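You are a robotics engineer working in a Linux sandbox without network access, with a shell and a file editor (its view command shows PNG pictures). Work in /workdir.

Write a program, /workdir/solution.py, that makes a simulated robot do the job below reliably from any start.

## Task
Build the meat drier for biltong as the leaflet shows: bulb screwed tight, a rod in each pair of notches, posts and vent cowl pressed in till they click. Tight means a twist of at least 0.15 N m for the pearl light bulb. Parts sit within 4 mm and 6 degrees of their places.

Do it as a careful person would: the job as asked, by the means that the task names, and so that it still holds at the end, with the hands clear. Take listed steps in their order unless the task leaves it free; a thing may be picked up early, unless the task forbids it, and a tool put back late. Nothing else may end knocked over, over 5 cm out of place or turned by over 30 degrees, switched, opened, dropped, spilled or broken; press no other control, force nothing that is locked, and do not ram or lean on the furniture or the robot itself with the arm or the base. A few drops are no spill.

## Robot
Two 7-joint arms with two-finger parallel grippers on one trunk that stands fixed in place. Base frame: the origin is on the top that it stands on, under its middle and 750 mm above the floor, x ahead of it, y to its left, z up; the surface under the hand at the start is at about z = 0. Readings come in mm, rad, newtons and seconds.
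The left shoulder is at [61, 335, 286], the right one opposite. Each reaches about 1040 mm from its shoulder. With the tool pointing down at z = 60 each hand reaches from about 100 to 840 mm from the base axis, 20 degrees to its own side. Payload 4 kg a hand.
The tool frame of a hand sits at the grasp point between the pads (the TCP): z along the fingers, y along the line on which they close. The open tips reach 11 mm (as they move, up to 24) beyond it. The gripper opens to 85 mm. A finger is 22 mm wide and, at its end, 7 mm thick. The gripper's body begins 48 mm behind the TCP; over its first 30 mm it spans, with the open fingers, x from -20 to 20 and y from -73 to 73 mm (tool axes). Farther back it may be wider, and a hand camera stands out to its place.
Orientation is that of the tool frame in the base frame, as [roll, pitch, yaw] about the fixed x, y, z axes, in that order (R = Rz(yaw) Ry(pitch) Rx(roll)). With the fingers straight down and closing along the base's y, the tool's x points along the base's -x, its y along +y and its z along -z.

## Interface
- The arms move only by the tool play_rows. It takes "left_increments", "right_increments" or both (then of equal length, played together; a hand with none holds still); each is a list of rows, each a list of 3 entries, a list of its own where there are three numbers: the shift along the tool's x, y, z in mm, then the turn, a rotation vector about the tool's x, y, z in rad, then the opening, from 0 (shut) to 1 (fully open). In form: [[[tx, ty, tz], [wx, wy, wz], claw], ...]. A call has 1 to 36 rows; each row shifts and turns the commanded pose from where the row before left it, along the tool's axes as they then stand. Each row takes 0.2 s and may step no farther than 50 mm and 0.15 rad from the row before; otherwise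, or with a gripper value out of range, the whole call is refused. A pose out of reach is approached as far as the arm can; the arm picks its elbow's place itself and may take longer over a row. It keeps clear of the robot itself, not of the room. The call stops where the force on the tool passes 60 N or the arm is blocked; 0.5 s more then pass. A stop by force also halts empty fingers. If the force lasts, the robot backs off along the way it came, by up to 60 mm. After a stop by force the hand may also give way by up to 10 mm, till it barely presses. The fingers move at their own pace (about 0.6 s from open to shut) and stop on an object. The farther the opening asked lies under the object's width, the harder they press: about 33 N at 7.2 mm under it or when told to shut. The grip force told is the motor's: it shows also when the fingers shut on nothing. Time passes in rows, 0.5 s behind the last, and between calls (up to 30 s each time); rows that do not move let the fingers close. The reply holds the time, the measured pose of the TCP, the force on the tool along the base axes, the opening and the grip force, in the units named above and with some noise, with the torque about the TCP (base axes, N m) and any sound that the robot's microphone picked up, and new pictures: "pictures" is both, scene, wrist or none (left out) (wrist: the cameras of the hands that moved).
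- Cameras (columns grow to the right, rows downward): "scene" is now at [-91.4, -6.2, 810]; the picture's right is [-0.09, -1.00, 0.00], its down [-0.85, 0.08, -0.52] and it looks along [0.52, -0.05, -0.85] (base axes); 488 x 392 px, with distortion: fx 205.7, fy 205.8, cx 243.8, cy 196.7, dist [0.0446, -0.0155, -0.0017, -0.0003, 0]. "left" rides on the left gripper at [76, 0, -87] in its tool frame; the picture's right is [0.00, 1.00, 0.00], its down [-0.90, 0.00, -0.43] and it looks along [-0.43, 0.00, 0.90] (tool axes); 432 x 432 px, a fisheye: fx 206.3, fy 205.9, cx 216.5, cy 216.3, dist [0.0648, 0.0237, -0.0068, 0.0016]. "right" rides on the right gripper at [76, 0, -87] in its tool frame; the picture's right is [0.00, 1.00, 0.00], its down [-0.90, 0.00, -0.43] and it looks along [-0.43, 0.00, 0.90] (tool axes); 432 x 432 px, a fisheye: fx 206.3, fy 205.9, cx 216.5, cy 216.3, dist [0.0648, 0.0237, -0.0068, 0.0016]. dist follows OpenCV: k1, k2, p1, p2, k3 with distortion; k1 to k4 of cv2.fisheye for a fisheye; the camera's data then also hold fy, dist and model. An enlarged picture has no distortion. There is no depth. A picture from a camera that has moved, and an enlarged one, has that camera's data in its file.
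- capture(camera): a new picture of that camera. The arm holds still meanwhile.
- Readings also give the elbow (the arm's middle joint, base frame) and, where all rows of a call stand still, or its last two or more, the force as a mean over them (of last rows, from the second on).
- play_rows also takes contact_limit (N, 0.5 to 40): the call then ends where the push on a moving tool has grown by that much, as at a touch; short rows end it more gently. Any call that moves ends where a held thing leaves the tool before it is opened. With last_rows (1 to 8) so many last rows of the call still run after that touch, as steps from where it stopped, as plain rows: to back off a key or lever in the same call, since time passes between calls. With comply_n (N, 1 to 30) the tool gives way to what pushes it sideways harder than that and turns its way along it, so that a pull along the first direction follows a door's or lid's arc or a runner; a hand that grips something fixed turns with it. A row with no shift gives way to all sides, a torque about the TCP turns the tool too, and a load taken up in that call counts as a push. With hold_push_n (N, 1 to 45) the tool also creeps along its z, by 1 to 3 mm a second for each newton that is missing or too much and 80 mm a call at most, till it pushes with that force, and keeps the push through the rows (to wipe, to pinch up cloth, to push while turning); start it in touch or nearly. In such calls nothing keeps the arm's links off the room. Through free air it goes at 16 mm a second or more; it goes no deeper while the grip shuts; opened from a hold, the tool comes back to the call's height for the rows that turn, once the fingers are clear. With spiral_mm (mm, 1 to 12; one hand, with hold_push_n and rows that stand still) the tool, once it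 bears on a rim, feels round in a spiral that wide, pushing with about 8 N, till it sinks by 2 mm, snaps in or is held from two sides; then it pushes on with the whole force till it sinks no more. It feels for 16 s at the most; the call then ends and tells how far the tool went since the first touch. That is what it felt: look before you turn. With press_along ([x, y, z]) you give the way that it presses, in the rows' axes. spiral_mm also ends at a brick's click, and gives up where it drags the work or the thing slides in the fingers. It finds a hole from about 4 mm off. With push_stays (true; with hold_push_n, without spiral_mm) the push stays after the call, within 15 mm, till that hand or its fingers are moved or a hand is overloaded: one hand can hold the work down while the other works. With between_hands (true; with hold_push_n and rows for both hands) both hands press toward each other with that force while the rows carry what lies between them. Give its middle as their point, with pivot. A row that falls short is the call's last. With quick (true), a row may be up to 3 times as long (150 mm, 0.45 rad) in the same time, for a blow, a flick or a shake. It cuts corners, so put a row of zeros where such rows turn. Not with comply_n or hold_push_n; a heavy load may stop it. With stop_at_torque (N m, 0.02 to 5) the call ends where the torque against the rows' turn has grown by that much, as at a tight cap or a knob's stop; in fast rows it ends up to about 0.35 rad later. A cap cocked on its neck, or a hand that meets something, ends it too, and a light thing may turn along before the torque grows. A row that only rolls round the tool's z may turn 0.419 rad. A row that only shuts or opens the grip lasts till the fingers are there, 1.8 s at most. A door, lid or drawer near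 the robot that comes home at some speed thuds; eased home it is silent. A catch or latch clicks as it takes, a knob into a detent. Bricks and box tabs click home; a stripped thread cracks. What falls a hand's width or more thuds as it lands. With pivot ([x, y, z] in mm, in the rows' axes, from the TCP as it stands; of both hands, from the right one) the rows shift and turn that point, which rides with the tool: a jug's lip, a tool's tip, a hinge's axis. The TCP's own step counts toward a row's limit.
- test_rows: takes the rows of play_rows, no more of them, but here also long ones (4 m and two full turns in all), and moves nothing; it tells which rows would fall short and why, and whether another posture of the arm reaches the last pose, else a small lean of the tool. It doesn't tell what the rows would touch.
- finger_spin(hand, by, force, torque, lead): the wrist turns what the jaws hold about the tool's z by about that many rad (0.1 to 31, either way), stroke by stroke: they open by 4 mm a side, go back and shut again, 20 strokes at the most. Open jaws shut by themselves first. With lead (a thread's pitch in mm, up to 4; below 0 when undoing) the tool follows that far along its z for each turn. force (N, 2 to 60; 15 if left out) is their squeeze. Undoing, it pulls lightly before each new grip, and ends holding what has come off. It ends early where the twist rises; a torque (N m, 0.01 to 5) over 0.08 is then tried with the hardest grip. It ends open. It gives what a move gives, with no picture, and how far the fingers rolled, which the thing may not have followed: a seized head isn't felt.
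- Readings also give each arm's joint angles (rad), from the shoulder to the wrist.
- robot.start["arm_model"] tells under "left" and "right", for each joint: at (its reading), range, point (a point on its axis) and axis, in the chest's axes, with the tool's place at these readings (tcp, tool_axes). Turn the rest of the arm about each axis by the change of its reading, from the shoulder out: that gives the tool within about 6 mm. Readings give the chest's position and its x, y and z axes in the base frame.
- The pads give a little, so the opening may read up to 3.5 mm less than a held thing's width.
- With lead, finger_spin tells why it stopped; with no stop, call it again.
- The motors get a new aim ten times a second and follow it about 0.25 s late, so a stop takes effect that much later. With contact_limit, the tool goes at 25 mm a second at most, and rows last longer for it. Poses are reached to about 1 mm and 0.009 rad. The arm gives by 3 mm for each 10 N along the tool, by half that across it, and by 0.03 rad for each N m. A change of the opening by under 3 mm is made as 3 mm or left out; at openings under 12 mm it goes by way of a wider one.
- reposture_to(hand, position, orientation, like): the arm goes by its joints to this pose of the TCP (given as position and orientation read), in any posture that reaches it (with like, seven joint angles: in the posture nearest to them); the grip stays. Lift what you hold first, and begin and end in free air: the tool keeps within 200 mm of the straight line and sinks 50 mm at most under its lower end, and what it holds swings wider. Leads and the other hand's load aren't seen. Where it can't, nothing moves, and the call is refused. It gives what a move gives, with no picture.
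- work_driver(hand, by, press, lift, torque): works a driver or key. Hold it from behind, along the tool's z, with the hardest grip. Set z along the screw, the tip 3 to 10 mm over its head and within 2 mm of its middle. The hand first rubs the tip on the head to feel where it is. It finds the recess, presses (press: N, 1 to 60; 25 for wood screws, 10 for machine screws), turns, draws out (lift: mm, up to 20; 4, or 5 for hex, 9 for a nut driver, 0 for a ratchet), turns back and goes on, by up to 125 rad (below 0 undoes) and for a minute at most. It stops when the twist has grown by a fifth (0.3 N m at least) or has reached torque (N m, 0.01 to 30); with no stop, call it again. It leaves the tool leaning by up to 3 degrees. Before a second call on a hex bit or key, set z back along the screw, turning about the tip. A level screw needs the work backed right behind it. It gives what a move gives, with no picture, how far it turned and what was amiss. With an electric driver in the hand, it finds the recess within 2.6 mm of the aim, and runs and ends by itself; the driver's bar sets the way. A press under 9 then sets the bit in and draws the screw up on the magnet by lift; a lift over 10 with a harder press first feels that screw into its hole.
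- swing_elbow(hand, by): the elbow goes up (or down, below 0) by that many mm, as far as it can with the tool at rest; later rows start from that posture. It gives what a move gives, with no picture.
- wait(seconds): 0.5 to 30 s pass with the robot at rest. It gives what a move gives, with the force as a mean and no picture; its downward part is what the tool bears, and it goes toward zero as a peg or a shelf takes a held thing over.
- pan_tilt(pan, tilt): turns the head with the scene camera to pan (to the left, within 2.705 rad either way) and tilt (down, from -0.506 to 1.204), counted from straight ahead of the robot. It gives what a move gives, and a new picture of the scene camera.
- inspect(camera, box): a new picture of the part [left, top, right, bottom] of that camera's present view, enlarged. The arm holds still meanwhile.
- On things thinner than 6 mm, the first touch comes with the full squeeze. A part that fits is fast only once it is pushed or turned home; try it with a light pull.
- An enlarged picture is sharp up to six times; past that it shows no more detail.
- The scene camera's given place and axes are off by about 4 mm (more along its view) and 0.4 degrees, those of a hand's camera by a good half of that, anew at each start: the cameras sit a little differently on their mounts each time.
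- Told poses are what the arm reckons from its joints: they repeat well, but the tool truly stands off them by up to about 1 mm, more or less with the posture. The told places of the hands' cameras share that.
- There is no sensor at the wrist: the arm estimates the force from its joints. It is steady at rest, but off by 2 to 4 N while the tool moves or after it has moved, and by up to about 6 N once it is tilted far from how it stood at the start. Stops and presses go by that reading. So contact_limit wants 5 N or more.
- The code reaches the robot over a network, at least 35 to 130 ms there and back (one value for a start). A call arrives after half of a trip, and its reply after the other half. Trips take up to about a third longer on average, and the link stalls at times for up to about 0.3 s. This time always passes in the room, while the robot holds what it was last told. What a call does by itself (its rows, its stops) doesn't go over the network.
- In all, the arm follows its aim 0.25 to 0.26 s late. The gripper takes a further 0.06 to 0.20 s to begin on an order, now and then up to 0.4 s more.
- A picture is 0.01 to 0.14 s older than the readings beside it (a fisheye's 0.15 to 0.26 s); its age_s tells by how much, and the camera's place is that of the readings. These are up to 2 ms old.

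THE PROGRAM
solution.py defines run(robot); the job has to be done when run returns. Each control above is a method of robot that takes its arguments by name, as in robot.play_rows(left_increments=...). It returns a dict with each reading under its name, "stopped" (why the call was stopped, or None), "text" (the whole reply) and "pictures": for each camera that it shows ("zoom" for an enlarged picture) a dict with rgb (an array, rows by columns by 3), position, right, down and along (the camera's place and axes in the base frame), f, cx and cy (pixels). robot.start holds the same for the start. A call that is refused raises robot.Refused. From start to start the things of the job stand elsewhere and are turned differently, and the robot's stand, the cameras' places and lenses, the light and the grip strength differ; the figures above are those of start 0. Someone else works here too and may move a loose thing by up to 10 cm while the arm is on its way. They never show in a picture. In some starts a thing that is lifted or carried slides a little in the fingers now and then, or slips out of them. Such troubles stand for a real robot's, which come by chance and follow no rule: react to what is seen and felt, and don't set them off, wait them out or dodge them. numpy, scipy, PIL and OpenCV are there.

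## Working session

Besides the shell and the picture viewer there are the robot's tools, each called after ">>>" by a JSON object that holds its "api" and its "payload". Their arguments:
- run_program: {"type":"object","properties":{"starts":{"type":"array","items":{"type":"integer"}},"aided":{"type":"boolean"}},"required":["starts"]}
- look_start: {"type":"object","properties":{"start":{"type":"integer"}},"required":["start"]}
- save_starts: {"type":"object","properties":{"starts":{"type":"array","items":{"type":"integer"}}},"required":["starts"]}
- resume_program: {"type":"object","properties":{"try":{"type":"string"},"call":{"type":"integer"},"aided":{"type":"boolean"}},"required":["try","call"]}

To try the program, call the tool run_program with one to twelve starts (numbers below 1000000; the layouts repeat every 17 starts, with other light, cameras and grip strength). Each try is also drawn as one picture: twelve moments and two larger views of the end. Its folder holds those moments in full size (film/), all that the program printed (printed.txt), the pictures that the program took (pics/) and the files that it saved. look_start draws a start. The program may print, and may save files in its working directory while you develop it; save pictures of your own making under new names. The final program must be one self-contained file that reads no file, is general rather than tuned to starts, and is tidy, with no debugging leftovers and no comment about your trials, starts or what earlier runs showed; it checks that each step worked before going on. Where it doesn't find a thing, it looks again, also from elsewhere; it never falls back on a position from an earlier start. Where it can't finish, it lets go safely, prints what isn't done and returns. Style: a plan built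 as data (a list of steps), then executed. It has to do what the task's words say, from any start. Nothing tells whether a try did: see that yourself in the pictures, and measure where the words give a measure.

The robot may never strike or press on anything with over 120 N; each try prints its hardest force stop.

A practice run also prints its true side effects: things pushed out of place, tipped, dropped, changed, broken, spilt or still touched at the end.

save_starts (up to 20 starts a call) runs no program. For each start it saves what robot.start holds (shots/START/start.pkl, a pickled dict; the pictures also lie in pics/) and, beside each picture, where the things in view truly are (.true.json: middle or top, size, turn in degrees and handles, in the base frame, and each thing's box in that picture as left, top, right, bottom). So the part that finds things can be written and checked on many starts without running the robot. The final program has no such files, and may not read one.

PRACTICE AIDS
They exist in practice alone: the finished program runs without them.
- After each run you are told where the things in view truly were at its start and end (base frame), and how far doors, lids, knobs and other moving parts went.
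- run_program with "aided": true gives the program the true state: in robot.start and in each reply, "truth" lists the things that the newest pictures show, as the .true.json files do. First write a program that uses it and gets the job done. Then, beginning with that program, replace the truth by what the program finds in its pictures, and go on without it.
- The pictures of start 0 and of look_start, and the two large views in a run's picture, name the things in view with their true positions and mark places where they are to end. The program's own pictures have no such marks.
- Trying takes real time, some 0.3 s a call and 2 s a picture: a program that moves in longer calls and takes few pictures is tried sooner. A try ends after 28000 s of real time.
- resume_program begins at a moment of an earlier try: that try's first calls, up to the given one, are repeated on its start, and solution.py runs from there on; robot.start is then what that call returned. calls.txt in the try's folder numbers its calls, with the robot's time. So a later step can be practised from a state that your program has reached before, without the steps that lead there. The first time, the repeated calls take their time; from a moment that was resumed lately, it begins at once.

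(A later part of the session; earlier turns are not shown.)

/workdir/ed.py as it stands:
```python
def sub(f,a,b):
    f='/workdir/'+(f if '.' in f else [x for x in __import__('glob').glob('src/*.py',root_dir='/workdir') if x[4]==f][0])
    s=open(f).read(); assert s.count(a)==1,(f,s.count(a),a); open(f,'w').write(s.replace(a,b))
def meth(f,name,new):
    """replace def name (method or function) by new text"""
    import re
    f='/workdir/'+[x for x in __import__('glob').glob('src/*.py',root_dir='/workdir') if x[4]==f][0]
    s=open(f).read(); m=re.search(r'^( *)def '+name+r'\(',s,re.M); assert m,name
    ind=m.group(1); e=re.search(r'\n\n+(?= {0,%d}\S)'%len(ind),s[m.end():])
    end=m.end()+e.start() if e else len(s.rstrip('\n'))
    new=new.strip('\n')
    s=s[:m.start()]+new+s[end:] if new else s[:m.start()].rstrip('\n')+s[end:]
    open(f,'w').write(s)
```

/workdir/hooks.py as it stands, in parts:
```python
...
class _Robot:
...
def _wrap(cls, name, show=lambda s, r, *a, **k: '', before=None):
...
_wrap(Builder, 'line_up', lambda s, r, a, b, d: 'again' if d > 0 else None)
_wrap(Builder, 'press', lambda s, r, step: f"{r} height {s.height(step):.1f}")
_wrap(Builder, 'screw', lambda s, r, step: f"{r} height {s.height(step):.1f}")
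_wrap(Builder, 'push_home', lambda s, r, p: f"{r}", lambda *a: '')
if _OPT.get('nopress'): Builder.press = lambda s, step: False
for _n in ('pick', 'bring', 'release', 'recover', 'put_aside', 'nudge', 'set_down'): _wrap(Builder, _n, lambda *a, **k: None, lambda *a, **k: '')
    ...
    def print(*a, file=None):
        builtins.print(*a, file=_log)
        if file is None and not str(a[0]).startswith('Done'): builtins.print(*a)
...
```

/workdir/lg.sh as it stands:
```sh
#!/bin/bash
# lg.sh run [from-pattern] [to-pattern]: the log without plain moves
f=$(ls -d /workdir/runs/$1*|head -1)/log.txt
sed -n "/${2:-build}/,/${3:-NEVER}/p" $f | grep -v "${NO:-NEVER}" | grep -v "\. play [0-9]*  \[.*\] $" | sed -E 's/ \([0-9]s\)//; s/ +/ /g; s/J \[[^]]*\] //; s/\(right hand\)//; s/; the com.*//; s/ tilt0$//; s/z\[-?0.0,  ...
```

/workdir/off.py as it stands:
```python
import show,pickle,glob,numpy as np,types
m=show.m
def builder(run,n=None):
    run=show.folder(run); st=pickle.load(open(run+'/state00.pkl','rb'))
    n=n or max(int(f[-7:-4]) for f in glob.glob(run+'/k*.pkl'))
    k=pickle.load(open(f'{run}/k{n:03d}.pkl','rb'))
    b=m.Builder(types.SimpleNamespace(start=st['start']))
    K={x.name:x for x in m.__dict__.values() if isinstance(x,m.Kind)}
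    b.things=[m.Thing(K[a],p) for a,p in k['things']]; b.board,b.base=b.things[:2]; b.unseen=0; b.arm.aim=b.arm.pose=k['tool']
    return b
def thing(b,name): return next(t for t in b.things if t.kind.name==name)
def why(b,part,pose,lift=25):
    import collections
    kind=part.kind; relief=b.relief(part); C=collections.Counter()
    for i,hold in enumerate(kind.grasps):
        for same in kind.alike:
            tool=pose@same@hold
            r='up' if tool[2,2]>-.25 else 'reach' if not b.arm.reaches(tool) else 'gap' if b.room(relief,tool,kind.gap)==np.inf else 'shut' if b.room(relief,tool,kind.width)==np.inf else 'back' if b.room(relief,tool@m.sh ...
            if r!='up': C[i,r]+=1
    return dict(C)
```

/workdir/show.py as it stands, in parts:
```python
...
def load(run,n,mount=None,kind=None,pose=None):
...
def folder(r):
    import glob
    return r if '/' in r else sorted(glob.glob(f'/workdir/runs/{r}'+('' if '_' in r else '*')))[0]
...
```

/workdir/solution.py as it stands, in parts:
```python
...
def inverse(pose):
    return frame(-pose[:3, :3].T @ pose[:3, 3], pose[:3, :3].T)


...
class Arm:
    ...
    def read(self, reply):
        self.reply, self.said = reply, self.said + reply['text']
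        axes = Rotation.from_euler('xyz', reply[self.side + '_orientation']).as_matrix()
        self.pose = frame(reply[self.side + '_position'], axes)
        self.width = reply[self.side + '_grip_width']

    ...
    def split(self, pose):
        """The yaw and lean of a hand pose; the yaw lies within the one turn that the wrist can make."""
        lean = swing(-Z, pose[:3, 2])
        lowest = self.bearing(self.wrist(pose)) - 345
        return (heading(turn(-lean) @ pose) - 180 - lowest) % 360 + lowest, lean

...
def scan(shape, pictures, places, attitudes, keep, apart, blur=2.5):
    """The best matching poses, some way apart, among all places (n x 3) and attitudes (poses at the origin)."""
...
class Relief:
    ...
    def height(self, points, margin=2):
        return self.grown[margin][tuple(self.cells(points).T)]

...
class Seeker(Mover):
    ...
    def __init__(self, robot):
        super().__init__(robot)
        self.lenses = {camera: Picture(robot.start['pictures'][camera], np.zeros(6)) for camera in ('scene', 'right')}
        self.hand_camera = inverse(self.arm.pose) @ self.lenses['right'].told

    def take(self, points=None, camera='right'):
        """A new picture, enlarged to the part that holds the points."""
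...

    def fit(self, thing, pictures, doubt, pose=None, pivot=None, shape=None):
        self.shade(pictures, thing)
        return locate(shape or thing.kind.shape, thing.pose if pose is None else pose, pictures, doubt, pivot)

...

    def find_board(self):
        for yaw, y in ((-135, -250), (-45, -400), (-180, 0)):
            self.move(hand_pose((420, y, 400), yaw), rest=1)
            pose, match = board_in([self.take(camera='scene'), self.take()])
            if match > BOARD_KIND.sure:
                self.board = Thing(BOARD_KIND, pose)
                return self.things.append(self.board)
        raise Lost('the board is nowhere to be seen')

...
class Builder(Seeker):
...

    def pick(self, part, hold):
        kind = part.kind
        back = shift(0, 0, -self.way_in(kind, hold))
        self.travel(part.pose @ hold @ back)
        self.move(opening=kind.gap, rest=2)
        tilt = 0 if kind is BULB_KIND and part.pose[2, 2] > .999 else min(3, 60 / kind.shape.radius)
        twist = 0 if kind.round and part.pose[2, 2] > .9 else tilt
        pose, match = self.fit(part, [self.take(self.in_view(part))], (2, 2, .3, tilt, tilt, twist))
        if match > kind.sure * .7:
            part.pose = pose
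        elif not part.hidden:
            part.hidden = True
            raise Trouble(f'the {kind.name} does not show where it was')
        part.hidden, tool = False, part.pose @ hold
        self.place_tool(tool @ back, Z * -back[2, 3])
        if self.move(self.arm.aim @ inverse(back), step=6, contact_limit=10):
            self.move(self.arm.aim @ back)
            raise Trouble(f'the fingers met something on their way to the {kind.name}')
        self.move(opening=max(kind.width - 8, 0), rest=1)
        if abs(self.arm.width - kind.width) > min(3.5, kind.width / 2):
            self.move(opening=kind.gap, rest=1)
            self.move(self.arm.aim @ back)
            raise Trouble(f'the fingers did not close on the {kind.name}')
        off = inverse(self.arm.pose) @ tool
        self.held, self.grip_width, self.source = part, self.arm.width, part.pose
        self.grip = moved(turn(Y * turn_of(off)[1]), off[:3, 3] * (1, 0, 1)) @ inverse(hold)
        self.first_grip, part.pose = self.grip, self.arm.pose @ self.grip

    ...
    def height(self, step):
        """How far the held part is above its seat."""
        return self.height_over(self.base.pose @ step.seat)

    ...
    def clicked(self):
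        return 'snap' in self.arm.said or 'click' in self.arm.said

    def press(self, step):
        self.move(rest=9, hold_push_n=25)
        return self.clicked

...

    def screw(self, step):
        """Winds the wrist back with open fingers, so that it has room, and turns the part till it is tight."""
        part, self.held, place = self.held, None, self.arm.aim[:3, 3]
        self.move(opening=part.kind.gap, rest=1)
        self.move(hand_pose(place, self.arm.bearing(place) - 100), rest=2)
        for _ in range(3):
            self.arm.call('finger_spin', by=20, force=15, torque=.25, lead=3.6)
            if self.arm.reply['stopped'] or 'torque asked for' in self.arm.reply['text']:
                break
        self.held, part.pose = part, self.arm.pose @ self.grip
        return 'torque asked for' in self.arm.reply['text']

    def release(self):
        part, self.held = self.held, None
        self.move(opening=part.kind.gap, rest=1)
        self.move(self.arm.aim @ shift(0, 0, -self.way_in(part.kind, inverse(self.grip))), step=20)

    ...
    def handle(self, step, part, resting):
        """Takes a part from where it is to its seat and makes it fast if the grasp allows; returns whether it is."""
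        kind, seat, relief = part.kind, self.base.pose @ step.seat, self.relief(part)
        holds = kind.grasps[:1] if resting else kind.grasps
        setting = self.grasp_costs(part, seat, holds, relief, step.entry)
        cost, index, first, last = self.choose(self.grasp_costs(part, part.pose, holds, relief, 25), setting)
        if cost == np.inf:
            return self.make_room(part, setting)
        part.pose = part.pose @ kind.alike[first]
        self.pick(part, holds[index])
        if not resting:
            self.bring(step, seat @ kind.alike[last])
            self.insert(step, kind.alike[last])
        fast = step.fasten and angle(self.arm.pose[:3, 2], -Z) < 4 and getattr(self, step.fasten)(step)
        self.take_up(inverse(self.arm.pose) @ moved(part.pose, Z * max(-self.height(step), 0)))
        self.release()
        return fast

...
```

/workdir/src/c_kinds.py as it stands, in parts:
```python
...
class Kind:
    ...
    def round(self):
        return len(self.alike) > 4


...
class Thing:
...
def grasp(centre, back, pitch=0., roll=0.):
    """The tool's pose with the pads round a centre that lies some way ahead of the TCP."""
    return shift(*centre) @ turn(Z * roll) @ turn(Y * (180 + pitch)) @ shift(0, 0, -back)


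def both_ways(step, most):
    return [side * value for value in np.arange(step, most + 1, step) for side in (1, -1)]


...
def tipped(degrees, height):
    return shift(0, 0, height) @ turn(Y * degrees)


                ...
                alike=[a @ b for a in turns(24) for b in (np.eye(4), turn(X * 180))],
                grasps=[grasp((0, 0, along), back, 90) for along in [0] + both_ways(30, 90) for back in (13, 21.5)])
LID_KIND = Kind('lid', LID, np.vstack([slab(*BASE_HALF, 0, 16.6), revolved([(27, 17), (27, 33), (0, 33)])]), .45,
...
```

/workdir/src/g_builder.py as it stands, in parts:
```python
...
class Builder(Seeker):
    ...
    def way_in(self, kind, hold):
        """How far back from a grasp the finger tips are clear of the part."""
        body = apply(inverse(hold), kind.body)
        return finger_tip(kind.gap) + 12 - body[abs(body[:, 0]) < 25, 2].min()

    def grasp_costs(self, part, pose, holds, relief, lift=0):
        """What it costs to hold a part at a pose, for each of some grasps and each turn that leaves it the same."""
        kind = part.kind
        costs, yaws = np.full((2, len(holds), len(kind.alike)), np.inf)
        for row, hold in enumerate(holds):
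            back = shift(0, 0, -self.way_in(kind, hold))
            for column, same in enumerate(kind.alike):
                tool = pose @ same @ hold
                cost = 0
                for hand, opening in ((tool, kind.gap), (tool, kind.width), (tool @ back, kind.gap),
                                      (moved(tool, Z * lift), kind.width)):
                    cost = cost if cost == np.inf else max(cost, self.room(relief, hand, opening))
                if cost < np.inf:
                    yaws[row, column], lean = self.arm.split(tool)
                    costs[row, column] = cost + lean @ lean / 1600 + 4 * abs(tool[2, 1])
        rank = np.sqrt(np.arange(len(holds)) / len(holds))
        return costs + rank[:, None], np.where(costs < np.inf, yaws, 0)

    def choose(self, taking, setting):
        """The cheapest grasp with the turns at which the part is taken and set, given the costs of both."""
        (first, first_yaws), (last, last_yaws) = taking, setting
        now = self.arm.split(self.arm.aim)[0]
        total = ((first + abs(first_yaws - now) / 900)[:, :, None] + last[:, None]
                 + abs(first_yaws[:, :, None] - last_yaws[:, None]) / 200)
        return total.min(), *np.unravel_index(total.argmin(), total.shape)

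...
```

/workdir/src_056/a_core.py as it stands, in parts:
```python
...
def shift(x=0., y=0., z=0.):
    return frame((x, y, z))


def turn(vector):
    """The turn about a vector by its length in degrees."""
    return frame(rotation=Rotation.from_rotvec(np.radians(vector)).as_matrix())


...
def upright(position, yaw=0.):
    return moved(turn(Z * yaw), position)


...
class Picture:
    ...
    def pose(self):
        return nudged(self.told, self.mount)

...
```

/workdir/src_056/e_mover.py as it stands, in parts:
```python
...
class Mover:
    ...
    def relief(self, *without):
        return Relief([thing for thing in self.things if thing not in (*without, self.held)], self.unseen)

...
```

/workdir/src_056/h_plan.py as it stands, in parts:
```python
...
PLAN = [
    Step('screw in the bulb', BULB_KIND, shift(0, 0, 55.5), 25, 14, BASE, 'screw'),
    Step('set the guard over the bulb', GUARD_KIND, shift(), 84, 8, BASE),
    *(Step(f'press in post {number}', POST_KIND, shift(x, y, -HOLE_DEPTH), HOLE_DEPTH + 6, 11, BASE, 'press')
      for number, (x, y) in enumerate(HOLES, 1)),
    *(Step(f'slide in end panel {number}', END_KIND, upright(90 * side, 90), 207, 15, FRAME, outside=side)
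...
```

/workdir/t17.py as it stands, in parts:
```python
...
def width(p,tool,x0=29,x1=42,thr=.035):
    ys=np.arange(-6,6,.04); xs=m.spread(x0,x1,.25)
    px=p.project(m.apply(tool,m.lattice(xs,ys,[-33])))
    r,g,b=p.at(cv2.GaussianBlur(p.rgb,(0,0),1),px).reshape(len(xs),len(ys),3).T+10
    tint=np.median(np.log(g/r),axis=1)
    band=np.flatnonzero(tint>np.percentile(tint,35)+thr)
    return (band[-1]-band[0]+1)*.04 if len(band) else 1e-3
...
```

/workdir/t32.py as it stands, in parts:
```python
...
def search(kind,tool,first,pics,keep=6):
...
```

```bash
cd /workdir && grep -l "MOVED meat" runs/0[56]*/log.txt; NO="fit #" ./lg.sh 066_start406 "= 0 " "MOVED meat" | head -70; grep "detect leaflet" runs/066_start406/log.txt
```

```text
runs/053_start125/log.txt
runs/056_start135/log.txt
runs/066_start406/log.txt
44 > build ==================== 0 screw in the bulb real 382s
48 < choose [4.0, 11.0, 12.0, 22.0]
48 > pick 
52 . play 2 {'cl': 20} [-349.8 110.5 87.5] w60.3 F [1, 0, -1] 
53 . play 8 {'cl': 10} [-352.8 114.1 40.9] w60.1 F [1, -2, -1] 
54 > bring 
55 . play 3 {'cl': 10} [-352.6 113.9 55.5] w42.8 F [1, -1, -1] 
57 < look_at_grip check_grip grip [-0.4 0. 7.2] [ 0. -72.1 0. ] ERR[ 1.1 -0.3 -0.3] tilt78
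58 . play 14 {'cl': 10} [-341.3 34. 70.5] w42.8 F [0, -1, -1] 
60 < look_at_grip check_grip grip [-0.4 -0. 7.2] [ 0. -72.1 0. ] ERR[ 0.4 -0.3 -0.3] tilt78
61 . play 6 {'cl': 10} [-307.9 0.3 70.6] w42.8 F [1, -2, -1] 
63 < look_at_grip check_grip grip [0.1 0.7 6. ] [ 0.7 -71.8 0. ] ERR[ 1.3 -1. 0.9] tilt78
64 . play 3 {'cl': 10} [-288.9 0.4 70.9] w42.8 F [1, -1, -1] 
66 < look_at_grip check_grip grip [-0.4 0. 7.2] [ 0. -72.1 0. ] ERR[ 0.5 -0. 0.1] tilt78
67 . play 4 {'cl': 10} [-260.6 0.6 70.9] w42.8 F [0, -2, -1] 
69 < look_at_grip check_grip grip [-0.1 1. 6.3] [ 1. -71.9 -0.1] ERR[ 0.2 -0.7 0.9] tilt78
70 . play 13 {'cl': 10} [-172.3 11.4 82.9] w42.8 F [1, -2, -1] 
72 < look_at_grip check_grip grip [-0.1 0.7 6. ] [ 1. -72. 0.3] ERR[ 1. -1. 1.2] tilt78
73 . play 5 {'cl': 10} [-138. 15.4 82.7] w42.8 F [2, -2, -1] 
75 < look_at_grip check_grip grip [0.1 0.8 6. ] [ 1.9 -72. -1. ] ERR[ 0.8 -0.6 1. ] tilt78
76 . play 3 {'cl': 10} [-121.4 17.2 83.2] w42.8 F [0, -2, -1] 
78 < look_at_grip check_grip grip [-0. 0.7 6. ] [ 0.9 -71.9 0.2] ERR[ 1.1 -0.9 1.5] tilt78
79 . play 4 {'cl': 10} [-121.1 17.5 105.4] w42.8 F [0, -3, -2] 
81 < look_at_grip check_grip grip [0.1 0.9 6.1] [ 0.3 -71.9 0.9] ERR[ 1.3 -0.8 1.5] tilt78
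82 . play 6 {'cl': 10} [-75.7 18.1 106. ] w42.8 F [1, -2, -1] 
84 < look_at_grip check_grip grip [-0.2 1.1 6.1] [ 1.3 -72. -0.4] ERR[ 0.5 -0.9 1.2] tilt78
85 . play 3 {'cl': 10} [-75.4 18. 104.6] w42.8 F [1, -2, -2] 
87 < look_at_grip check_grip grip [-0.2 0.9 6.1] [ 0.7 -72.1 0.9] ERR[ 0.7 -0.5 0.6] tilt67
88 . play 3 {'cl': 10} [-75.8 17.4 105.8] w42.8 F [1, 0, -1] 
90 < look_at_grip check_grip grip [-0.5 0.9 7.1] [ 0.9 -72.8 0.3] ERR[-0.1 -0.3 1.1] tilt57
91 . play 3 {'cl': 10} [-76.3 17.9 104.8] w42.8 F [0, -1, -2] 
93 < look_at_grip check_grip grip [-0.4 0.9 7. ] [ 1.4 -73. -0.2] ERR[ 0.1 -0.1 0.8] tilt46
94 . play 3 {'cl': 10} [-75.7 17.6 104.7] w42.8 F [0, -2, -2] 
96 < look_at_grip check_grip grip [-0.5 0.8 6.9] [ 1.6 -72.9 -0.5] ERR[ 0. -0.4 0.9] tilt36
97 . play 13 {'cl': 10} [-64.6 17.5 131.6] w42.8 F [-2, -3, -4] 
99 < look_at_grip check_grip grip [-0.8 0.8 6.5] [ 1.9 -73. -0.8] ERR[-0.2 0.1 0.3] tilt1
100 . play 6 {'cl': 10} [-34.1 37.6 131.8] w42.8 F [-1, -4, -4] 
102 < look_at_grip check_grip grip [-0.9 0.9 6.8] [ 1.5 -73. -0.5] ERR[-0.6 0.2 0.4] tilt1
103 . play 3 {'cl': 10} [-22. 49.4 131.4] w42.8 F [-1, -4, -4] 
105 < look_at_grip check_grip grip [-1. 0.6 6.9] [ 1. -73.1 0.1] ERR[-0.4 0.2 -0.1] tilt1
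106 . play 6 {'cl': 10} [ -6.1 69. 123.4] w42.8 F [0, -4, -4] 
106 > insert 
111 < look_at_grip check_grip grip [-1.3 0.9 5.9] [ 1. -71.7 0.1] ERR[-0.8 0.1 -0.1] tilt1
112 . play 2 {'cl': 20} [ -5.1 69. 123.6] w42.8 F [0, -4, -4] 
116 . play 9 {'cl': 7} [ -5. 68.9 106. ] w42.8 F [-1, -4, -2] stopped in row 9 : TOUCH
116 < insert height 7.5
116 > release 
122 < standing 8.4
122 < choose [0.0, 0.0, 19.0, 22.0]
122 > pick 
126 . play 2 {'cl': 20} [ 0.6 65.1 158.1] w60.3 F [1, -2, -1] 
128 . play 9 {'cl': 10} [ -0.2 65.1 106.2] w60.3 F [1, -1, 0] 
132 . fing 0 {'by': 20, 'force': 15, 'torque': 0.25, 'lead': 3.6} [ 0.4 65.1 99.9] w63.1 F [0, -2, -1] the twist at the wrist rose to the torque asked
132 < screw True height 1.7
132 > release 
138 < standing 1.2
138 < build DONE screw in the bulb miss [-0.1 -0. 1.2] tilt 0.1 (24s)
Done: screw in the bulb
138 > build ==================== 1 set the guard over the bulb real 594s
141 MOVED meat drier leaflet [-211. 305.3 133. ] -> [-216. 315.9 133. ]
  35   58.3  < detect leaflet 2 [-213.2  282.8    1. ] z[-0.0, 0.0, 1.0] h-3.6  (29s)
```

```bash
cd /workdir && cat > rod_test.py <<'EOF'
import off,time,numpy as np,sys,pickle
m=off.m; np.set_printoptions(precision=1,suppress=True,linewidth=200)
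B=m.upright((484.7,-94.9,0),135)
backs=(13,16,18.5,21.5)
G=[m.grasp((0,0,a),b,90) for b in backs for a in [0]+m.both_ways(30,90)]
for run in sys.argv[1:]:
  for n in (10,11,12):
    st=pickle.load(open(off.show.folder(run)+f'/state{n}.pkl','rb'))
    b=off.builder(run); K={x.name:x for x in m.__dict__.values() if isinstance(x,m.Kind)}
    b.things=[m.Thing(K[a],p,s) for a,p,s in st['things']]; b.board,b.base=b.things[:2]
    part=next(t for t in b.things if t.kind is m.ROD_KIND and t.seat is None); step=m.PLAN[n]; rel=b.relief(part)
    rank=np.sqrt(np.arange(len(G))/len(G))
    s=b.grasp_costs(part,b.base.pose@step.seat,G,rel,step.entry)[0].min(1)-rank
    t=b.grasp_costs(part,part.pose,G,rel,25)[0].min(1)-rank
    print(run,n,'take',t.reshape(len(backs),-1)[:,:5].round(1).tolist(),'set',s.reshape(len(backs),-1)[:,:5].min(1))
EOF
python3 rod_test.py 066_start403 060_start158; grep -h -A1 "== 1[012] " runs/066*/log.txt | grep -c choose;  for n in 10 11 12; do grep -h -A8 "== $n " runs/06*/log.txt | grep choose | sed -E 's/.*\[[0-9.]+, ([0-9]+).*/\1/' | sort | uniq -c | tr '\n' ' '; echo; done
```

```text
066_start403 10 take [[inf, inf, inf, inf, inf], [1.2, 1.2, 1.2, inf, inf], [1.2, 1.2, 1.2, inf, inf], [1.2, 1.2, 1.2, inf, inf]] set [2.2 1.5 1.  1. ]
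066_start403 11 take [[0.0, 0.0, 0.0, inf, inf], [0.0, 0.0, 0.0, inf, inf], [0.0, 0.0, 0.0, inf, inf], [0.0, 0.0, 0.0, inf, inf]] set [0.3 0.3 0.3 0.3]
066_start403 12 take [[0.0, 0.0, 0.0, inf, inf], [0.0, 0.0, 0.0, inf, inf], [0.0, 0.0, 0.0, inf, inf], [0.0, 0.0, 0.0, inf, inf]] set [4.2 2.2 2.2 1. ]
0
     19 1       4 3 
     23 0 
      2 0      17 1       4 3 Traceback (most recent call last):
  File "/workdir/rod_test.py", line 9, in <module>
    b=off.builder(run); K={x.name:x for x in m.__dict__.values() if isinstance(x,m.Kind)}
  File "/workdir/off.py", line 9, in builder
    b.things=[m.Thing(K[a],p) for a,p in k['things']]; b.board,b.base=b.things[:2]; b.unseen=0; b.arm.aim=b.arm.pose=k['tool']
                      ~^^^
KeyError: 'ring'
```

```bash
cd /workdir && cat > /tmp/e.py <<'EOF'
from ed import *
sub('c', """                grasps=[grasp((0, 0, along), back, 90) for along in [0] + both_ways(30, 90) for back in (13, 21.5)])""",
"""                grasps=[grasp((0, 0, z), back, 90) for back in (13, 16, 18.5, 22) for z in [0] + both_ways(30, 90)])""")
sub('g', """            back = shift(0, 0, -self.way_in(kind, hold))
            for column, same in enumerate(kind.alike):
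                tool = pose @ same @ hold
                cost = 0
""", """            back = shift(0, 0, -self.way_in(kind, hold))
            by_the_tips = back[2, 3] > -20
            for column, same in enumerate(kind.alike):
                tool = pose @ same @ hold
                cost = 0
""")
sub('g', """                    costs[row, column] = cost + lean @ lean / 1600 + 4 * abs(tool[2, 1])
""", """                    costs[row, column] = cost + lean @ lean / 1600 + 4 * abs(tool[2, 1]) + 3 * by_the_tips
""")
EOF
PYTHONPATH=. python3 /tmp/e.py; cat > rod_test.py <<'EOF'
import off,time,numpy as np,sys,pickle
m=off.m; np.set_printoptions(precision=1,suppress=True,linewidth=200)
B=m.upright((484.7,-94.9,0),135)
b=off.builder(sys.argv[1])
for k in m.__dict__.values():
    if isinstance(k,m.Kind) and k.grasps: print(k.name,np.round(min(b.way_in(k,h) for h in k.grasps),1),end='; ')
print()
for run in sys.argv[1:]:
  out=[]
  for n in (10,11,12):
    st=pickle.load(open(off.show.folder(run)+f'/state{n}.pkl','rb'))
    b=off.builder(run); K={x.name:x for x in m.__dict__.values() if isinstance(x,m.Kind)}
    b.things=[m.Thing(K[a],p,s) for a,p,s in st['things']]; b.board,b.base=b.things[:2]
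    part=next(t for t in b.things if t.kind is m.ROD_KIND and t.seat is None); step=m.PLAN[n]; rel=b.relief(part); G=part.kind.grasps
    t0=time.time()
    s=b.grasp_costs(part,b.base.pose@step.seat,G,rel,step.entry)
    t=b.grasp_costs(part,part.pose,G,rel,25)
    out.append((np.round(b.choose(t,s),1).tolist(),round(time.time()-t0,1)))
  print(run,out)
part.pose=B@m.shift(-120,-120,12)@m.turn(m.Z*20)@m.tipped(90,4); print(b.choose(b.grasp_costs(part,part.pose,G,b.relief(part),25),s))
EOF
python3 rod_test.py 066_start403 066_start401 066_start410 066_start427 066_start413
```

```text
bulb 39.6; guard 48.4; post 20.7; end panel 41.4; pane 41.4; rod 18.4; lid 21.7; cowl 26.1; 
066_start403 [([3.6, 15.0, 27.0, 25.0], 0.3), ([0.3, 0.0, 25.0, 25.0], 0.3), ([3.2, 7.0, 25.0, 27.0], 0.3)]
066_start401 [([3.7, 7.0, 27.0, 23.0], 0.3), ([1.1, 0.0, 25.0, 25.0], 0.3), ([2.6, 1.0, 25.0, 27.0], 0.3)]
066_start410 [([4.2, 14.0, 27.0, 22.0], 0.3), ([0.8, 1.0, 24.0, 25.0], 0.3), ([3.3, 7.0, 25.0, 26.0], 0.3)]
066_start427 [([3.7, 15.0, 27.0, 24.0], 0.3), ([0.4, 0.0, 25.0, 24.0], 0.3), ([3.2, 7.0, 25.0, 26.0], 0.3)]
066_start413 [([3.7, 15.0, 27.0, 25.0], 0.3), ([0.4, 0.0, 25.0, 25.0], 0.3), ([2.5, 14.0, 25.0, 25.0], 0.3)]
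(np.float64(8.904736733774282), np.int64(21), np.int64(25), np.int64(25))
```

```bash
cd /workdir && sed -n 1,209p src/a_core.py; cat mk.py
```

```text
"""Builds the biltong drier with the right arm. Lengths are in mm, angles in degrees, poses are 4 x 4 matrices."""
import itertools
from contextlib import suppress
from dataclasses import dataclass, field
from functools import cache

import cv2
import numpy as np
from scipy import ndimage, sparse
from scipy.sparse.csgraph import dijkstra
from scipy.spatial.transform import Rotation

X, Y, Z = np.eye(3)


class Trouble(Exception):
    """Something did not go as planned; the step is tried anew from what is seen."""


class Lost(Exception):
    """The job can't go on."""


# ---------------------------------------------------------------- geometry

def unit(v):
    return v / np.maximum(np.linalg.norm(v, axis=-1, keepdims=True), 1e-9)


def frame(position=(0, 0, 0), rotation=np.eye(3)):
    pose = np.eye(4)
    pose[:3, :3], pose[:3, 3] = rotation, position
    return pose


def shift(x=0., y=0., z=0.):
    return frame((x, y, z))


def turn(vector):
    """The turn about a vector by its length in degrees."""
    return frame(rotation=Rotation.from_rotvec(np.radians(vector)).as_matrix())


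def inverse(pose):
    return frame(-pose[:3, :3].T @ pose[:3, 3], pose[:3, :3].T)


def apply(pose, points):
    return np.asarray(points) @ pose[:3, :3].T + pose[:3, 3]


def turn_of(pose):
    return np.degrees(Rotation.from_matrix(pose[:3, :3]).as_rotvec())


def nudged(pose, by):
    """The pose shifted by by[:3] and turned by by[3:], both in its own axes."""
    return pose @ frame(by[:3], turn(by[3:])[:3, :3])


def moved(pose, by):
    return frame(pose[:3, 3] + by, pose[:3, :3])


def angle(a, b):
    return np.degrees(np.arccos(np.clip(unit(a) @ unit(b), -1, 1)))


def swing(a, b):
    """The shortest turn from direction a to direction b, as a vector."""
    return unit(np.cross(a, b)) * angle(a, b)


def apart(a, b):
    """How far two poses are apart, with a degree counted as 1.5 mm."""
    return np.linalg.norm(a[:3, 3] - b[:3, 3]) + 1.5 * np.linalg.norm(turn_of(inverse(a) @ b))


def heading(pose):
    return np.degrees(np.arctan2(pose[1, 0], pose[0, 0]))


def upright(position, yaw=0.):
    return moved(turn(Z * yaw), position)


def hand_pose(position, yaw, lean=(0, 0, 0)):
    """Fingers down, turned by yaw about the vertical and then leant by a level turn."""
    return moved(turn(lean) @ turn(Z * yaw) @ turn(Y * 180), position)


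def spread(low, high, step):
    """Evenly spaced values from low to high, no more than a step apart."""
    return np.linspace(low, high, int(np.ceil((high - low) / step)) + 1)


def lattice(*axes):
    return np.stack(np.meshgrid(*axes, indexing='ij'), -1).reshape(-1, len(axes)).astype(float)


# ---------------------------------------------------------------- pictures

class Picture:
    """A picture and its camera. mount corrects the camera's told pose; boxes are what may hide things in it."""

    def __init__(self, data, mount=np.zeros(6), arm_boxes=()):
        self.data, self.mount = data, mount
        self.arm_boxes = self.boxes = list(arm_boxes)
        axes = Rotation.from_matrix(np.column_stack([data['right'], data['down'], data['along']]))
        self.told = frame(data['position'], axes.as_matrix())
        self.size = np.array(self.rgb.shape[1::-1])
        self.tones = np.sqrt(self.rgb + 8)
        self.maps = {}

    @property
    def rgb(self):
        return self.data['rgb'].astype(np.float32)

    @property
    def pose(self):
        return nudged(self.told, self.mount)

    @property
    def eye(self):
        return self.pose[:3, 3]

    def project(self, points):
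        return self.pixels(apply(inverse(self.pose), points))

    def pixels(self, points):
        """The pixels of points that are given in the camera's own axes."""
        data, k = self.data, self.data.get('dist')
        x, y, z = np.moveaxis(points, -1, 0)
        if data.get('model') == 'fisheye':
            r = np.hypot(x, y) + 1e-9
            t = np.minimum(np.arctan2(r, z), 1.5)
            scale = t * (1 + t * t * (k[0] + t * t * (k[1] + t * t * (k[2] + t * t * k[3])))) / r
            a, b = x * scale, y * scale
        else:
            z = np.maximum(z, 1e-3)
            a, b = np.clip(x / z, -2, 2), np.clip(y / z, -2, 2)
            if k is not None:
                r = a * a + b * b
                scale = 1 + r * (k[0] + r * (k[1] + r * k[4]))
                a, b = (a * scale + 2 * k[2] * a * b + k[3] * (r + 2 * a * a),
                        b * scale + 2 * k[3] * a * b + k[2] * (r + 2 * b * b))
        return np.stack([data['f'] * a + data['cx'], data.get('fy', data['f']) * b + data['cy']], -1)

    def shows(self, points):
        """Which points lie inside the picture and behind none of the boxes."""
        local = apply(inverse(self.pose), points)
        pixels = self.pixels(local)
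        seen = (local[:, 2] > 5) & np.all((pixels > 3) & (pixels < self.size - 4), axis=1)
        if self.data.get('model') == 'fisheye':
            seen &= np.linalg.norm(pixels - self.size / 2, axis=1) < .53 * self.size[0]
        if self.boxes:
            poses, halves = (np.array(column) for column in zip(*self.boxes))
            start = (self.eye - poses[:, None, :3, 3]) @ poses[:, :3, :3]
            rays = (points - self.eye) @ poses[:, :3, :3] + 1e-9
            ends = (-halves[:, None] - start) / rays, (halves[:, None] - start) / rays
            enter, leave = np.minimum(*ends).max(2), np.maximum(*ends).min(2)
            seen &= ~((enter < leave) & (enter > 0) & (enter < 1)).any(0)
        return seen

    def scale(self, point):
        """Pixels per mm at a point."""
        steps = self.project(point + np.eye(3)) - self.project(point)
        return np.linalg.det(steps.T @ steps) ** .25

    def edges(self, blur):
        """For each pixel, how clearly an edge runs there, as a vector at twice the angle of its normal."""
        level = round(2 * np.log2(np.clip(blur / .7, 1, 32)))
        if level not in self.maps:
            blur = .7 * 2 ** (level / 2)
            fine = max(.7, blur / 2.5)
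            smooth = cv2.GaussianBlur(self.tones, (0, 0), fine)
            slope = (cv2.Scharr(smooth, -1, 1, 0) + 1j * cv2.Scharr(smooth, -1, 0, 1)) * (fine / 32)
            doubled = (slope ** 2).sum(2) / ((abs(slope) ** 2).sum(2) + .15 ** 2)
            doubled = cv2.GaussianBlur(np.dstack([doubled.real, doubled.imag]), (0, 0), blur * .8)
            self.maps[level] = np.rint(doubled * 127).astype(np.int8)
        return self.maps[level]

    def agreement(self, pixels, normals, blur):
        """How clearly edges with these normals run through the pixels, from -1 to 1."""
        found, (a, b) = self.at(self.edges(blur), pixels), normals.T
        return (found[..., 0] * (a * a - b * b) + found[..., 1] * (2 * a * b)) / 127

    def likeness(self, colour, pixels):
        """How well the pixels match one of COLOURS, from 0 to 1."""
        if colour not in self.maps:
            smooth = cv2.GaussianBlur(self.rgb, (0, 0), 1) + 4
            self.maps[colour] = (np.clip(COLOURS[colour](*np.moveaxis(smooth, 2, 0)), 0, 1) * 255).astype(np.uint8)
        return self.at(self.maps[colour], pixels) / 255

    def at(self, image, pixels):
        column, row = np.moveaxis(np.clip(np.rint(pixels), 0, self.size - 1).astype(int), -1, 0)
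        return image[row, column]


COLOURS = {
    'wood': lambda r, g, b: (r / b - 1.2) * 4,
    'brown': lambda r, g, b: np.minimum((r / g - 1.2) * 5, (150 - g) / 50),
    'red': lambda r, g, b: np.minimum((r / g - 1.45) * 3, (b / g - .7) * 8),
    'pale': lambda r, g, b: np.minimum((.33 - abs(np.log(r / b) - .08)) * 8, (g - 45) / 50),
    'grey': lambda r, g, b: (.4 - abs(np.log(r / b))) * 6,
}


import sys,dev
s=dev.build()
if len(sys.argv)>1 and sys.argv[1]=='final': pass
else: s+=open('/workdir/hooks.py').read().replace('%OPT%',','.join(sys.argv[1:]))
open('/workdir/solution.py','w').write(s)
compile(s,'solution.py','exec'); print(len(s.split('\n')),'lines')
```

```bash
cd /workdir && sed -n 1,93p src/b_shapes.py; echo ...; sed -n 205,380p src/b_shapes.py
```

```text
# ---------------------------------------------------------------- shapes

def block(low, high, step=4):
    """Points on the faces of a box."""
    points = lattice(*(spread(a, b, step) if b > a else [a] for a, b in zip(low, high)))
    return points[np.any(np.isclose(points, low) | np.isclose(points, high), axis=1)]


def corners(low, high):
    return lattice(*zip(low, high))


def circle(radius, z, count=32):
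    t = np.arange(count) * 2 * np.pi / count
    return np.column_stack([radius * np.cos(t), radius * np.sin(t), np.full(count, z)])


def oblong(half_x, half_y, z, x=0, y=0):
    return np.array([[x + a * half_x, y + b * half_y, z] for a, b in ((1, 1), (-1, 1), (-1, -1), (1, -1))])


def lathe(profile, step=None):
    """Points on the surface that a profile of (radius, z) sweeps; with a step, filled in between."""
    profile = np.array(profile, float)
    if step:
        profile = np.vstack([a + (b - a) * spread(0, 1, step / np.linalg.norm(b - a))[:, None]
                             for a, b in zip(profile, profile[1:])])
    return np.vstack([circle(radius, z, 40) for radius, z in profile])


def pieces(starts, ends, step=8):
    """Lines cut into short pieces, as an array of (start, end)."""
    counts = np.ceil(np.linalg.norm(ends - starts, axis=1) / step + 1e-6).astype(int)
    line = np.repeat(np.arange(len(counts)), counts)
    part = np.arange(len(line)) - np.repeat(np.cumsum(counts) - counts, counts)
    way = (ends - starts)[line] / counts[line, None]
    first = starts[line] + way * part[:, None]
    return np.stack([first, first + way], axis=1)


def mark(points, facing=Z, closed=True):
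    """A line that shows from the side that it faces, as an array of (start, end, facing)."""
    points = np.array(points, float)
    cut = pieces(points, np.roll(points, -1, 0)) if closed else pieces(points[:-1], points[1:])
    return np.concatenate([cut, np.broadcast_to(facing, (len(cut), 1, 3))], axis=1)


class Shape:
    """What shows of a thing: the outline of its convex hulls, its marks, and the colour at some spots."""

    def __init__(self, hulls=(), marks=(), colour=None, spots=()):
        self.hulls, self.colour, self.spots = hulls, colour, np.array(spots, float)
        self.marks = np.concatenate(marks) if marks else np.zeros((0, 3, 3))
        points = np.vstack([*hulls, self.marks[:, 0]])
        self.middle = (points.min(0) + points.max(0)) / 2
        self.radius = np.linalg.norm(points - self.middle, axis=1).max()

    def lines(self, eye):
        """The short pieces of edge that show from a point."""
        shown = [self.marks[np.einsum('ij,ij->i', eye - self.marks[:, 0], self.marks[:, 2]) >= 0, :2]]
        axes = turn(swing(Z, self.middle - eye + 1e-6))[:3, :3]

        def flat(points):
            local = (points - eye) @ axes
            return (1000 * local[:, :2] / np.maximum(local[:, 2:], 1)).astype(np.float32)

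        rims = [hull[cv2.convexHull(flat(hull), returnPoints=False)[:, 0]] for hull in self.hulls]
        for rim in rims:
            cut = pieces(rim, np.roll(rim, -1, 0))
            for other in (flat(r) for r in rims if r is not rim):
                cut = cut[[cv2.pointPolygonTest(other, p, False) < 0 for p in flat(cut.mean(1)).tolist()]]
            shown.append(cut)
        return np.concatenate(shown)

    def marks_at(self, pose):
        return self.marks @ pose[:3, :3].T + np.outer((1, 1, 0), pose[:3, 3])

    def sample(self, picture, pose, count):
        """Points spread evenly along the edges in a picture, their normals there, and the length shown in px."""
        cut = self.lines(apply(inverse(pose), picture.eye))
        cut = cut[picture.shows(apply(pose, cut.mean(1)))]
        run = np.diff(picture.project(apply(pose, cut)), axis=1)[:, 0]
        length = np.linalg.norm(run, axis=1)
        total = length.sum()
        if total < 12:
            return None
        along = (np.arange(count) + .5) * total / count
        index = np.searchsorted(np.cumsum(length), along)
        part = 1 - (np.cumsum(length)[index] - along) / length[index]
        points = cut[index, 0] + (cut[index, 1] - cut[index, 0]) * part[:, None]
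        return points, unit(run[index]) @ np.array([[0., 1], [-1, 0]]), total


...

# ---------------------------------------------------------------- matching shapes to pictures

def rate(shape, pose, pictures, blur, turns=None, shifts=np.zeros((1, 3)), count=100):
    """How well a shape matches the pictures, from about 0 to 1, after each of some small turns and shifts."""
    total, weight = 0, 25
    for picture in pictures:
        sample = shape.sample(picture, pose, count)
        if sample is None:
            continue
        points, normals, length = sample

        def pixels(local):
            world = apply(pose, local)
            return picture.project((world if turns is None else world @ turns.transpose(0, 2, 1)) + shifts[:, None])

        match = picture.agreement(pixels(points), normals, blur * picture.scale(apply(pose, points.mean(0)))).mean(1)
        if shape.colour:
            spots = shape.spots[picture.shows(apply(pose, shape.spots))]
            if len(spots):
                match *= .3 + .7 * picture.likeness(shape.colour, pixels(spots)).mean(1)
        share = min(length, 100 + length / 4)
        total, weight = total + match * share, weight + share
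    return total / weight + np.zeros(len(shifts))


def quality(shape, pose, pictures, blur=.5):
    return rate(shape, pose, pictures, blur, count=200)[0]


def evidence(shape, pose, pictures, ways=(Z,), blur=.5):
    """How much speaks for a shape being at a pose, by those of its edges that would show a shift along some ways."""
    total = 0
    for picture in pictures:
        sample = shape.sample(picture, pose, 300)
        if sample is not None:
            points, normals, length = apply(pose, sample[0]), *sample[1:]
            pixels, scale = picture.project(points), picture.scale(apply(pose, sample[0]).mean(0))
            shifts = [((picture.project(points + way) - pixels) * normals).sum(1) / scale for way in ways]
            match = picture.agreement(pixels, normals, blur * scale)
            total += (np.minimum(np.square(shifts).sum(0) / .16, 1) * (match - .15)).mean() * length
    return total


def narrow(shape, pose, pictures, doubt, pivot=None, rounds=8, finest=.4):
    """The best pose near a guess, by a random search that narrows down.

    doubt holds the likely shifts and turns along the axes of pivot (by default level, at the shape's middle)."""
    pivot = frame(apply(pose, shape.middle)) if pivot is None else pivot
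    random, doubt, strayed = np.random.default_rng(0), np.array(doubt, float), np.zeros(6)
    axes, root = pivot[:3, :3], np.diag(doubt)
    for _ in range(rounds):
        steps = random.standard_normal((300, 6)) @ root
        steps[0] = 0
        turns = Rotation.from_rotvec(np.radians(steps[:, 3:]) @ axes.T).as_matrix()
        shifts = pivot[:3, 3] + steps[:, :3] @ axes.T - turns @ pivot[:3, 3]
        sizes = np.sort(steps.std(0) * np.r_[1, 1, 1, [shape.radius / 80] * 3])
        scores = rate(shape, pose, pictures, np.clip(sizes[-2] / 2, finest, 4), turns, shifts, 80)
        order = np.argsort(.005 * (((strayed + steps) / (doubt + 1e-3)) ** 2).sum(1) - scores)
        best = order[0]
        change, strayed = frame(shifts[best], turns[best]), strayed + steps[best]
        pose, pivot = change @ pose, frame(apply(change, pivot[:3, 3]), axes)
        near = steps[order[:25]] - steps[best]
        values, vectors = np.linalg.eigh(.5 * near.T @ near / len(near) + .1 * root.T @ root)
        root = (vectors * np.sqrt(np.maximum(values, 0))).T
    return pose


def trace(picture, pixels, normals, reach):
    """The offset along each normal to the clearest edge nearby, and that edge's weight."""
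    offsets = np.arange(-np.ceil(reach) - 2, np.ceil(reach) + 2.1, .5)
    tangents = normals @ np.array([[0., -1], [1, 0]])
    profile = 0
    for along in (-3, -1.5, 0, 1.5, 3):
        at = ((pixels + along * tangents)[:, None] + offsets[:, None] * normals[:, None]).astype(np.float32)
        profile = profile + cv2.remap(picture.tones, at[..., 0], at[..., 1], cv2.INTER_LINEAR) / 5
    slope = np.linalg.norm(ndimage.gaussian_filter1d(profile, 1.6, axis=1, order=1), axis=2) * 2
    peaks = (slope[:, 1:-1] > slope[:, :-2]) & (slope[:, 1:-1] >= slope[:, 2:])
    merit = peaks * slope[:, 1:-1] / (slope[:, 1:-1] + .25) * np.exp(-(offsets[1:-1] / reach) ** 2)
    row, best = np.arange(len(pixels)), merit.argmax(1) + 1
    before, peak, after = (slope[row, best + i] for i in (-1, 0, 1))
    fraction = np.clip((after - before) / (2 * (2 * peak - before - after) + 1e-9), -.5, .5)
    return offsets[best] + fraction / 2, peaks[row, best - 1] * peak ** 2 / (peak ** 2 + .15 ** 2)


def solve(shape, pictures, arrange, doubt, reach, rough=None):
    """Least squares on traced edges. arrange(values) sets things up and gives the shape's pose.

    With rough (a doubt as for narrow), the shape is at first looked for in each picture by itself."""
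    doubt = np.array(doubt, float)
    values = np.zeros(len(doubt))
    for near in (reach, reach * .7, reach * .5, reach * .35, reach * .25):
        pose, found = arrange(values * doubt), []
        for picture in pictures:
            sample = shape.sample(picture, pose, 250)
            if sample is not None:
                points, normals, length = sample
                shown = narrow(shape, pose, [picture], rough) if rough and near == reach else pose
                pixels = picture.project(apply(shown, points))
                wide = np.clip(near * picture.scale(apply(pose, points.mean(0))), 1.5, 20)
                offsets, weights = trace(picture, pixels, normals, wide)
                found.append((picture, points, normals, pixels + normals * offsets[:, None],
                              weights * min(1, length / 1500), wide / 2.5))
        if not found:
            break

        def misses(trial):
            placed = arrange(trial * doubt)
            return np.concatenate([((picture.project(apply(placed, points)) - pixels) * normals).sum(1)
                                   for picture, points, normals, pixels, _, _ in found])

        miss = misses(values)
        slopes = np.column_stack([(misses(values + step) - miss) / 1e-3 for step in np.eye(len(doubt)) * 1e-3])
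        weights = np.concatenate([f[4] for f in found])
        widths = np.concatenate([np.full(len(f[4]), f[5]) for f in found])
        step = np.zeros(len(doubt))
        for _ in range(6):
            trust = slopes.T * (weights / (1 + ((miss + slopes @ step) / widths) ** 2) / 4)
            step = -np.linalg.solve(trust @ slopes + np.eye(len(doubt)), trust @ miss + values)
        values = values + step
    return arrange(values * doubt)


def polish(shape, pose, pictures, doubt, pivot=None, reach=1.5):
    pivot = frame(apply(pose, shape.middle)) if pivot is None else pivot
    return solve(shape, pictures, lambda by: nudged(pivot, by) @ inverse(pivot) @ pose, doubt, reach)


def locate(shape, pose, pictures, doubt, pivot=None):
    """The pose of a shape near a guess, and how well it matches there."""
    pose = polish(shape, narrow(shape, pose, pictures, doubt, pivot), pictures, doubt, pivot)
    return pose, quality(shape, pose, pictures)


def scan(shape, pictures, places, attitudes, keep, apart, blur=2.5):
    """The best matching poses, some way apart, among all places (n x 3) and attitudes (poses at the origin)."""
    _, tiles = np.unique(places[:, :2] // 90, axis=0, return_inverse=True)
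    scores = np.zeros((len(places), len(attitudes)))
    for tile in range(tiles.max() + 1):
        inside = tiles.ravel() == tile
        middle = places[inside].mean(0)
        for index, attitude in enumerate(attitudes):
            pose = moved(attitude, middle)
            aim = apply(pose, shape.middle)
            near = sorted((p for p in pictures if p.shows(aim[None])[0]), key=lambda p: -p.scale(aim))[:4]
            if near:
                scores[inside, index] = rate(shape, pose, near, blur, shifts=places[inside] - middle, count=50)
    best, found = scores.max(1), []
    while len(found) < keep and best.max() > 0:
        index = best.argmax()
        found.append(moved(attitudes[scores[index].argmax()], places[index]))
        best[np.linalg.norm(places[:, :2] - places[index, :2], axis=1) < apart] = 0
    return found


def board_in(pictures):
    """The pose of the big blue board and how well it matches; the first picture shows the whole table."""
    picture, cell = pictures[0], 15
    smooth = cv2.GaussianBlur(picture.rgb, (0, 0), 1) + 4
    blueness = np.log(smooth[..., 2] / smooth[..., 0])
    steps = np.arange(-1100, 1100, cell)
    size = tuple(2 * half // cell | 1 for half in BOARD_HALF)
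    best = {cast: (-np.inf, None) for cast in (.15, .05, -.05, -.15)}
    for yaw in range(0, 180, 3):
        points = apply(upright(Z * BOARD_THICK, yaw), lattice(steps, steps, [0]))
        behind_mast = (points[:, 0] < 60) & (abs(points[:, 1]) < 130)
        near = picture.shows(points) & ~behind_mast & (np.linalg.norm(points, axis=1) < 1100)
        for cast in best:
            blue = np.clip((picture.at(blueness, picture.project(points)) - cast) / .1, 0, 1) * near
            blue = blue.reshape(len(steps), -1)
            score = 1.5 * ndimage.uniform_filter(blue, size) - ndimage.uniform_filter(blue, np.add(size, 6))
            if score.max() > best[cast][0]:
                best[cast] = score.max(), upright(points[score.argmax()], yaw)
    found = [locate(BOARD, pose, pictures, (15, 15, 0, 0, 0, 2)) for _, pose in best.values()]
    return max(found, key=lambda f: f[1])
```

```bash
cd /workdir && cp -r src src_066 && cat > /tmp/e.py <<'EOF'
from ed import *
sub('g', "    def press(self, step):\n", '    def press(self):\n        """Presses the held part home; returns whether it has clicked."""\n')
sub('g', "    def screw(self, step):\n", "    def screw(self):\n")
sub('g', "getattr(self, step.fasten)(step)", "getattr(self, step.fasten)()")
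sub('g', '''    def pick(self, part, hold):
''', '''    def pick(self, part, hold):
        """Looks at a part once more from close by, grasps it and checks the grip by its width."""
''')
sub('g', '''    def release(self):
''', '''    def release(self):
        """Lets go of the held part and draws the fingers clear of it."""
''')
sub('b', "def scan(shape, pictures, places, attitudes, keep, apart, blur=2.5):", "def scan(shape, pictures, places, attitudes, keep, spacing, blur=2.5):")
sub('b', "axis=1) < apart] = 0", "axis=1) < spacing] = 0")
sub('f', """        self.hand_camera = inverse(self.arm.pose) @ self.lenses['right'].told
""", """        self.hand_camera = inverse(self.arm.pose) @ self.lenses['right'].told
        self.pictures = []          # those of the last close look at a thing
""")
sub('f', '''    def fit(self, thing, pictures, doubt, pose=None, pivot=None, shape=None):
''', '''    def fit(self, thing, pictures, doubt, pose=None, pivot=None, shape=None):
        """The pose of a thing near a guess (by default where it was), and how well it matches the pictures there."""
''')
sub('f', '''    def find_board(self):
''', '''    def find_board(self):
        """Adds the board, with the hand out of the scene camera's way in one place after another."""
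''')
sub('hooks.py', '''lambda s, r, step: f"{r} height {s.height(step):.1f}")
_wrap(Builder, 'screw', lambda s, r, step: f"{r} height {s.height(step):.1f}")''', '''lambda s, r: f"{r}")
_wrap(Builder, 'screw', lambda s, r: f"{r}")''')
sub('hooks.py', "Builder.press = lambda s, step: False", "Builder.press = lambda s: False")
EOF
PYTHONPATH=. python3 /tmp/e.py; python3 mk.py final; awk 'length>120{print FILENAME": "FNR}' solution.py; python3 -m pyflakes solution.py 2>&1 | head; python3 - <<'EOF'
import ast,re,collections
s=open('/workdir/solution.py').read(); t=ast.parse(s)
names=[n.name for n in ast.walk(t) if isinstance(n,(ast.FunctionDef,ast.ClassDef))]
names+=[x.id for n in t.body if isinstance(n,ast.Assign) for tg in n.targets for x in ast.walk(tg) if isinstance(x,ast.Name)]
print('used once:',[n for n in names if len(re.findall(r'\b'+n+r'\b',s))<2])
for f in ast.walk(t):
    if isinstance(f,ast.FunctionDef):
        used={x.id for x in ast.walk(f) if isinstance(x,ast.Name) and isinstance(x.ctx,ast.Load)}
        stored={x.id for x in ast.walk(f) if isinstance(x,ast.Name) and isinstance(x.ctx,ast.Store)}|{a.arg for a in f.args.args}
        u=stored-used-{'_','self'}
        if u: print(f.name,u)
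print([l for l in s.split('\n') if re.search(r'open\(|pickle|truth|start \d|trial run|TODO|debug',l)])
EOF
grep -n "#" solution.py | grep -v "# -----" | cut -c1-170
```

```text
1885 lines
python3.13: No module named pyflakes
used once: []
[]
435:# The board's and the base's frames lie in the middle of their top faces, the bulb's in the middle of its
436:# globe, the rod's in its middle, and those of all other parts in the middle of their undersides.
697:    body: np.ndarray            # points all over it
698:    sure: float                 # the quality of match from which it counts as seen
699:    solid: tuple = None         # a box inside it that hides what is behind, as (pose, half sizes)
700:    token: Shape = None         # a bit of it that looks the same however it is turned on the table
701:    rests: list = field(default_factory=lambda: [np.eye(4)])    # its poses when it rests on a level top
702:    alike: list = field(default_factory=lambda: [np.eye(4)])    # the turns that leave it the same
703:    grasps: list = ()           # tool poses that hold it, the best first; that one also serves to press or screw it
704:    width: float = 0            # its width between the fingers
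705:    gap: float = 0              # how far the fingers open round it
716:    seat: np.ndarray = None     # its pose in the base's frame once it is built in
717:    misses: int = 0             # how often a close look has not shown it
718:    hidden: bool = False        # whether the hand's camera has missed it just before a grasp at this place
796:# What the board's stands, racks and cradles are made to hold, in the board's frame.
831:    MARGINS = {2: np.inf, 5: 3, 9: 1, 15: .3}       # with what it costs to come that near
972:        self.unseen = TALLEST       # the height up to which things may stand that have not been found yet
1032:        self.pictures = []          # those of the last close look at a thing
1337:    seat: np.ndarray            # where the part ends
1338:    entry: float                # how far above its seat it is lined up
1339:    inside: float               # the height above its seat below which it can only be on its way in
1340:    guide: Shape                # what it is lined up by
1341:    fasten: str = None          # the Builder's method that makes it fast
1342:    outside: np.ndarray = None  # for a panel, the side of the frame on which it is raised
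1345:# How far to one side a part is tried, one time after another, where it does not go in.
```

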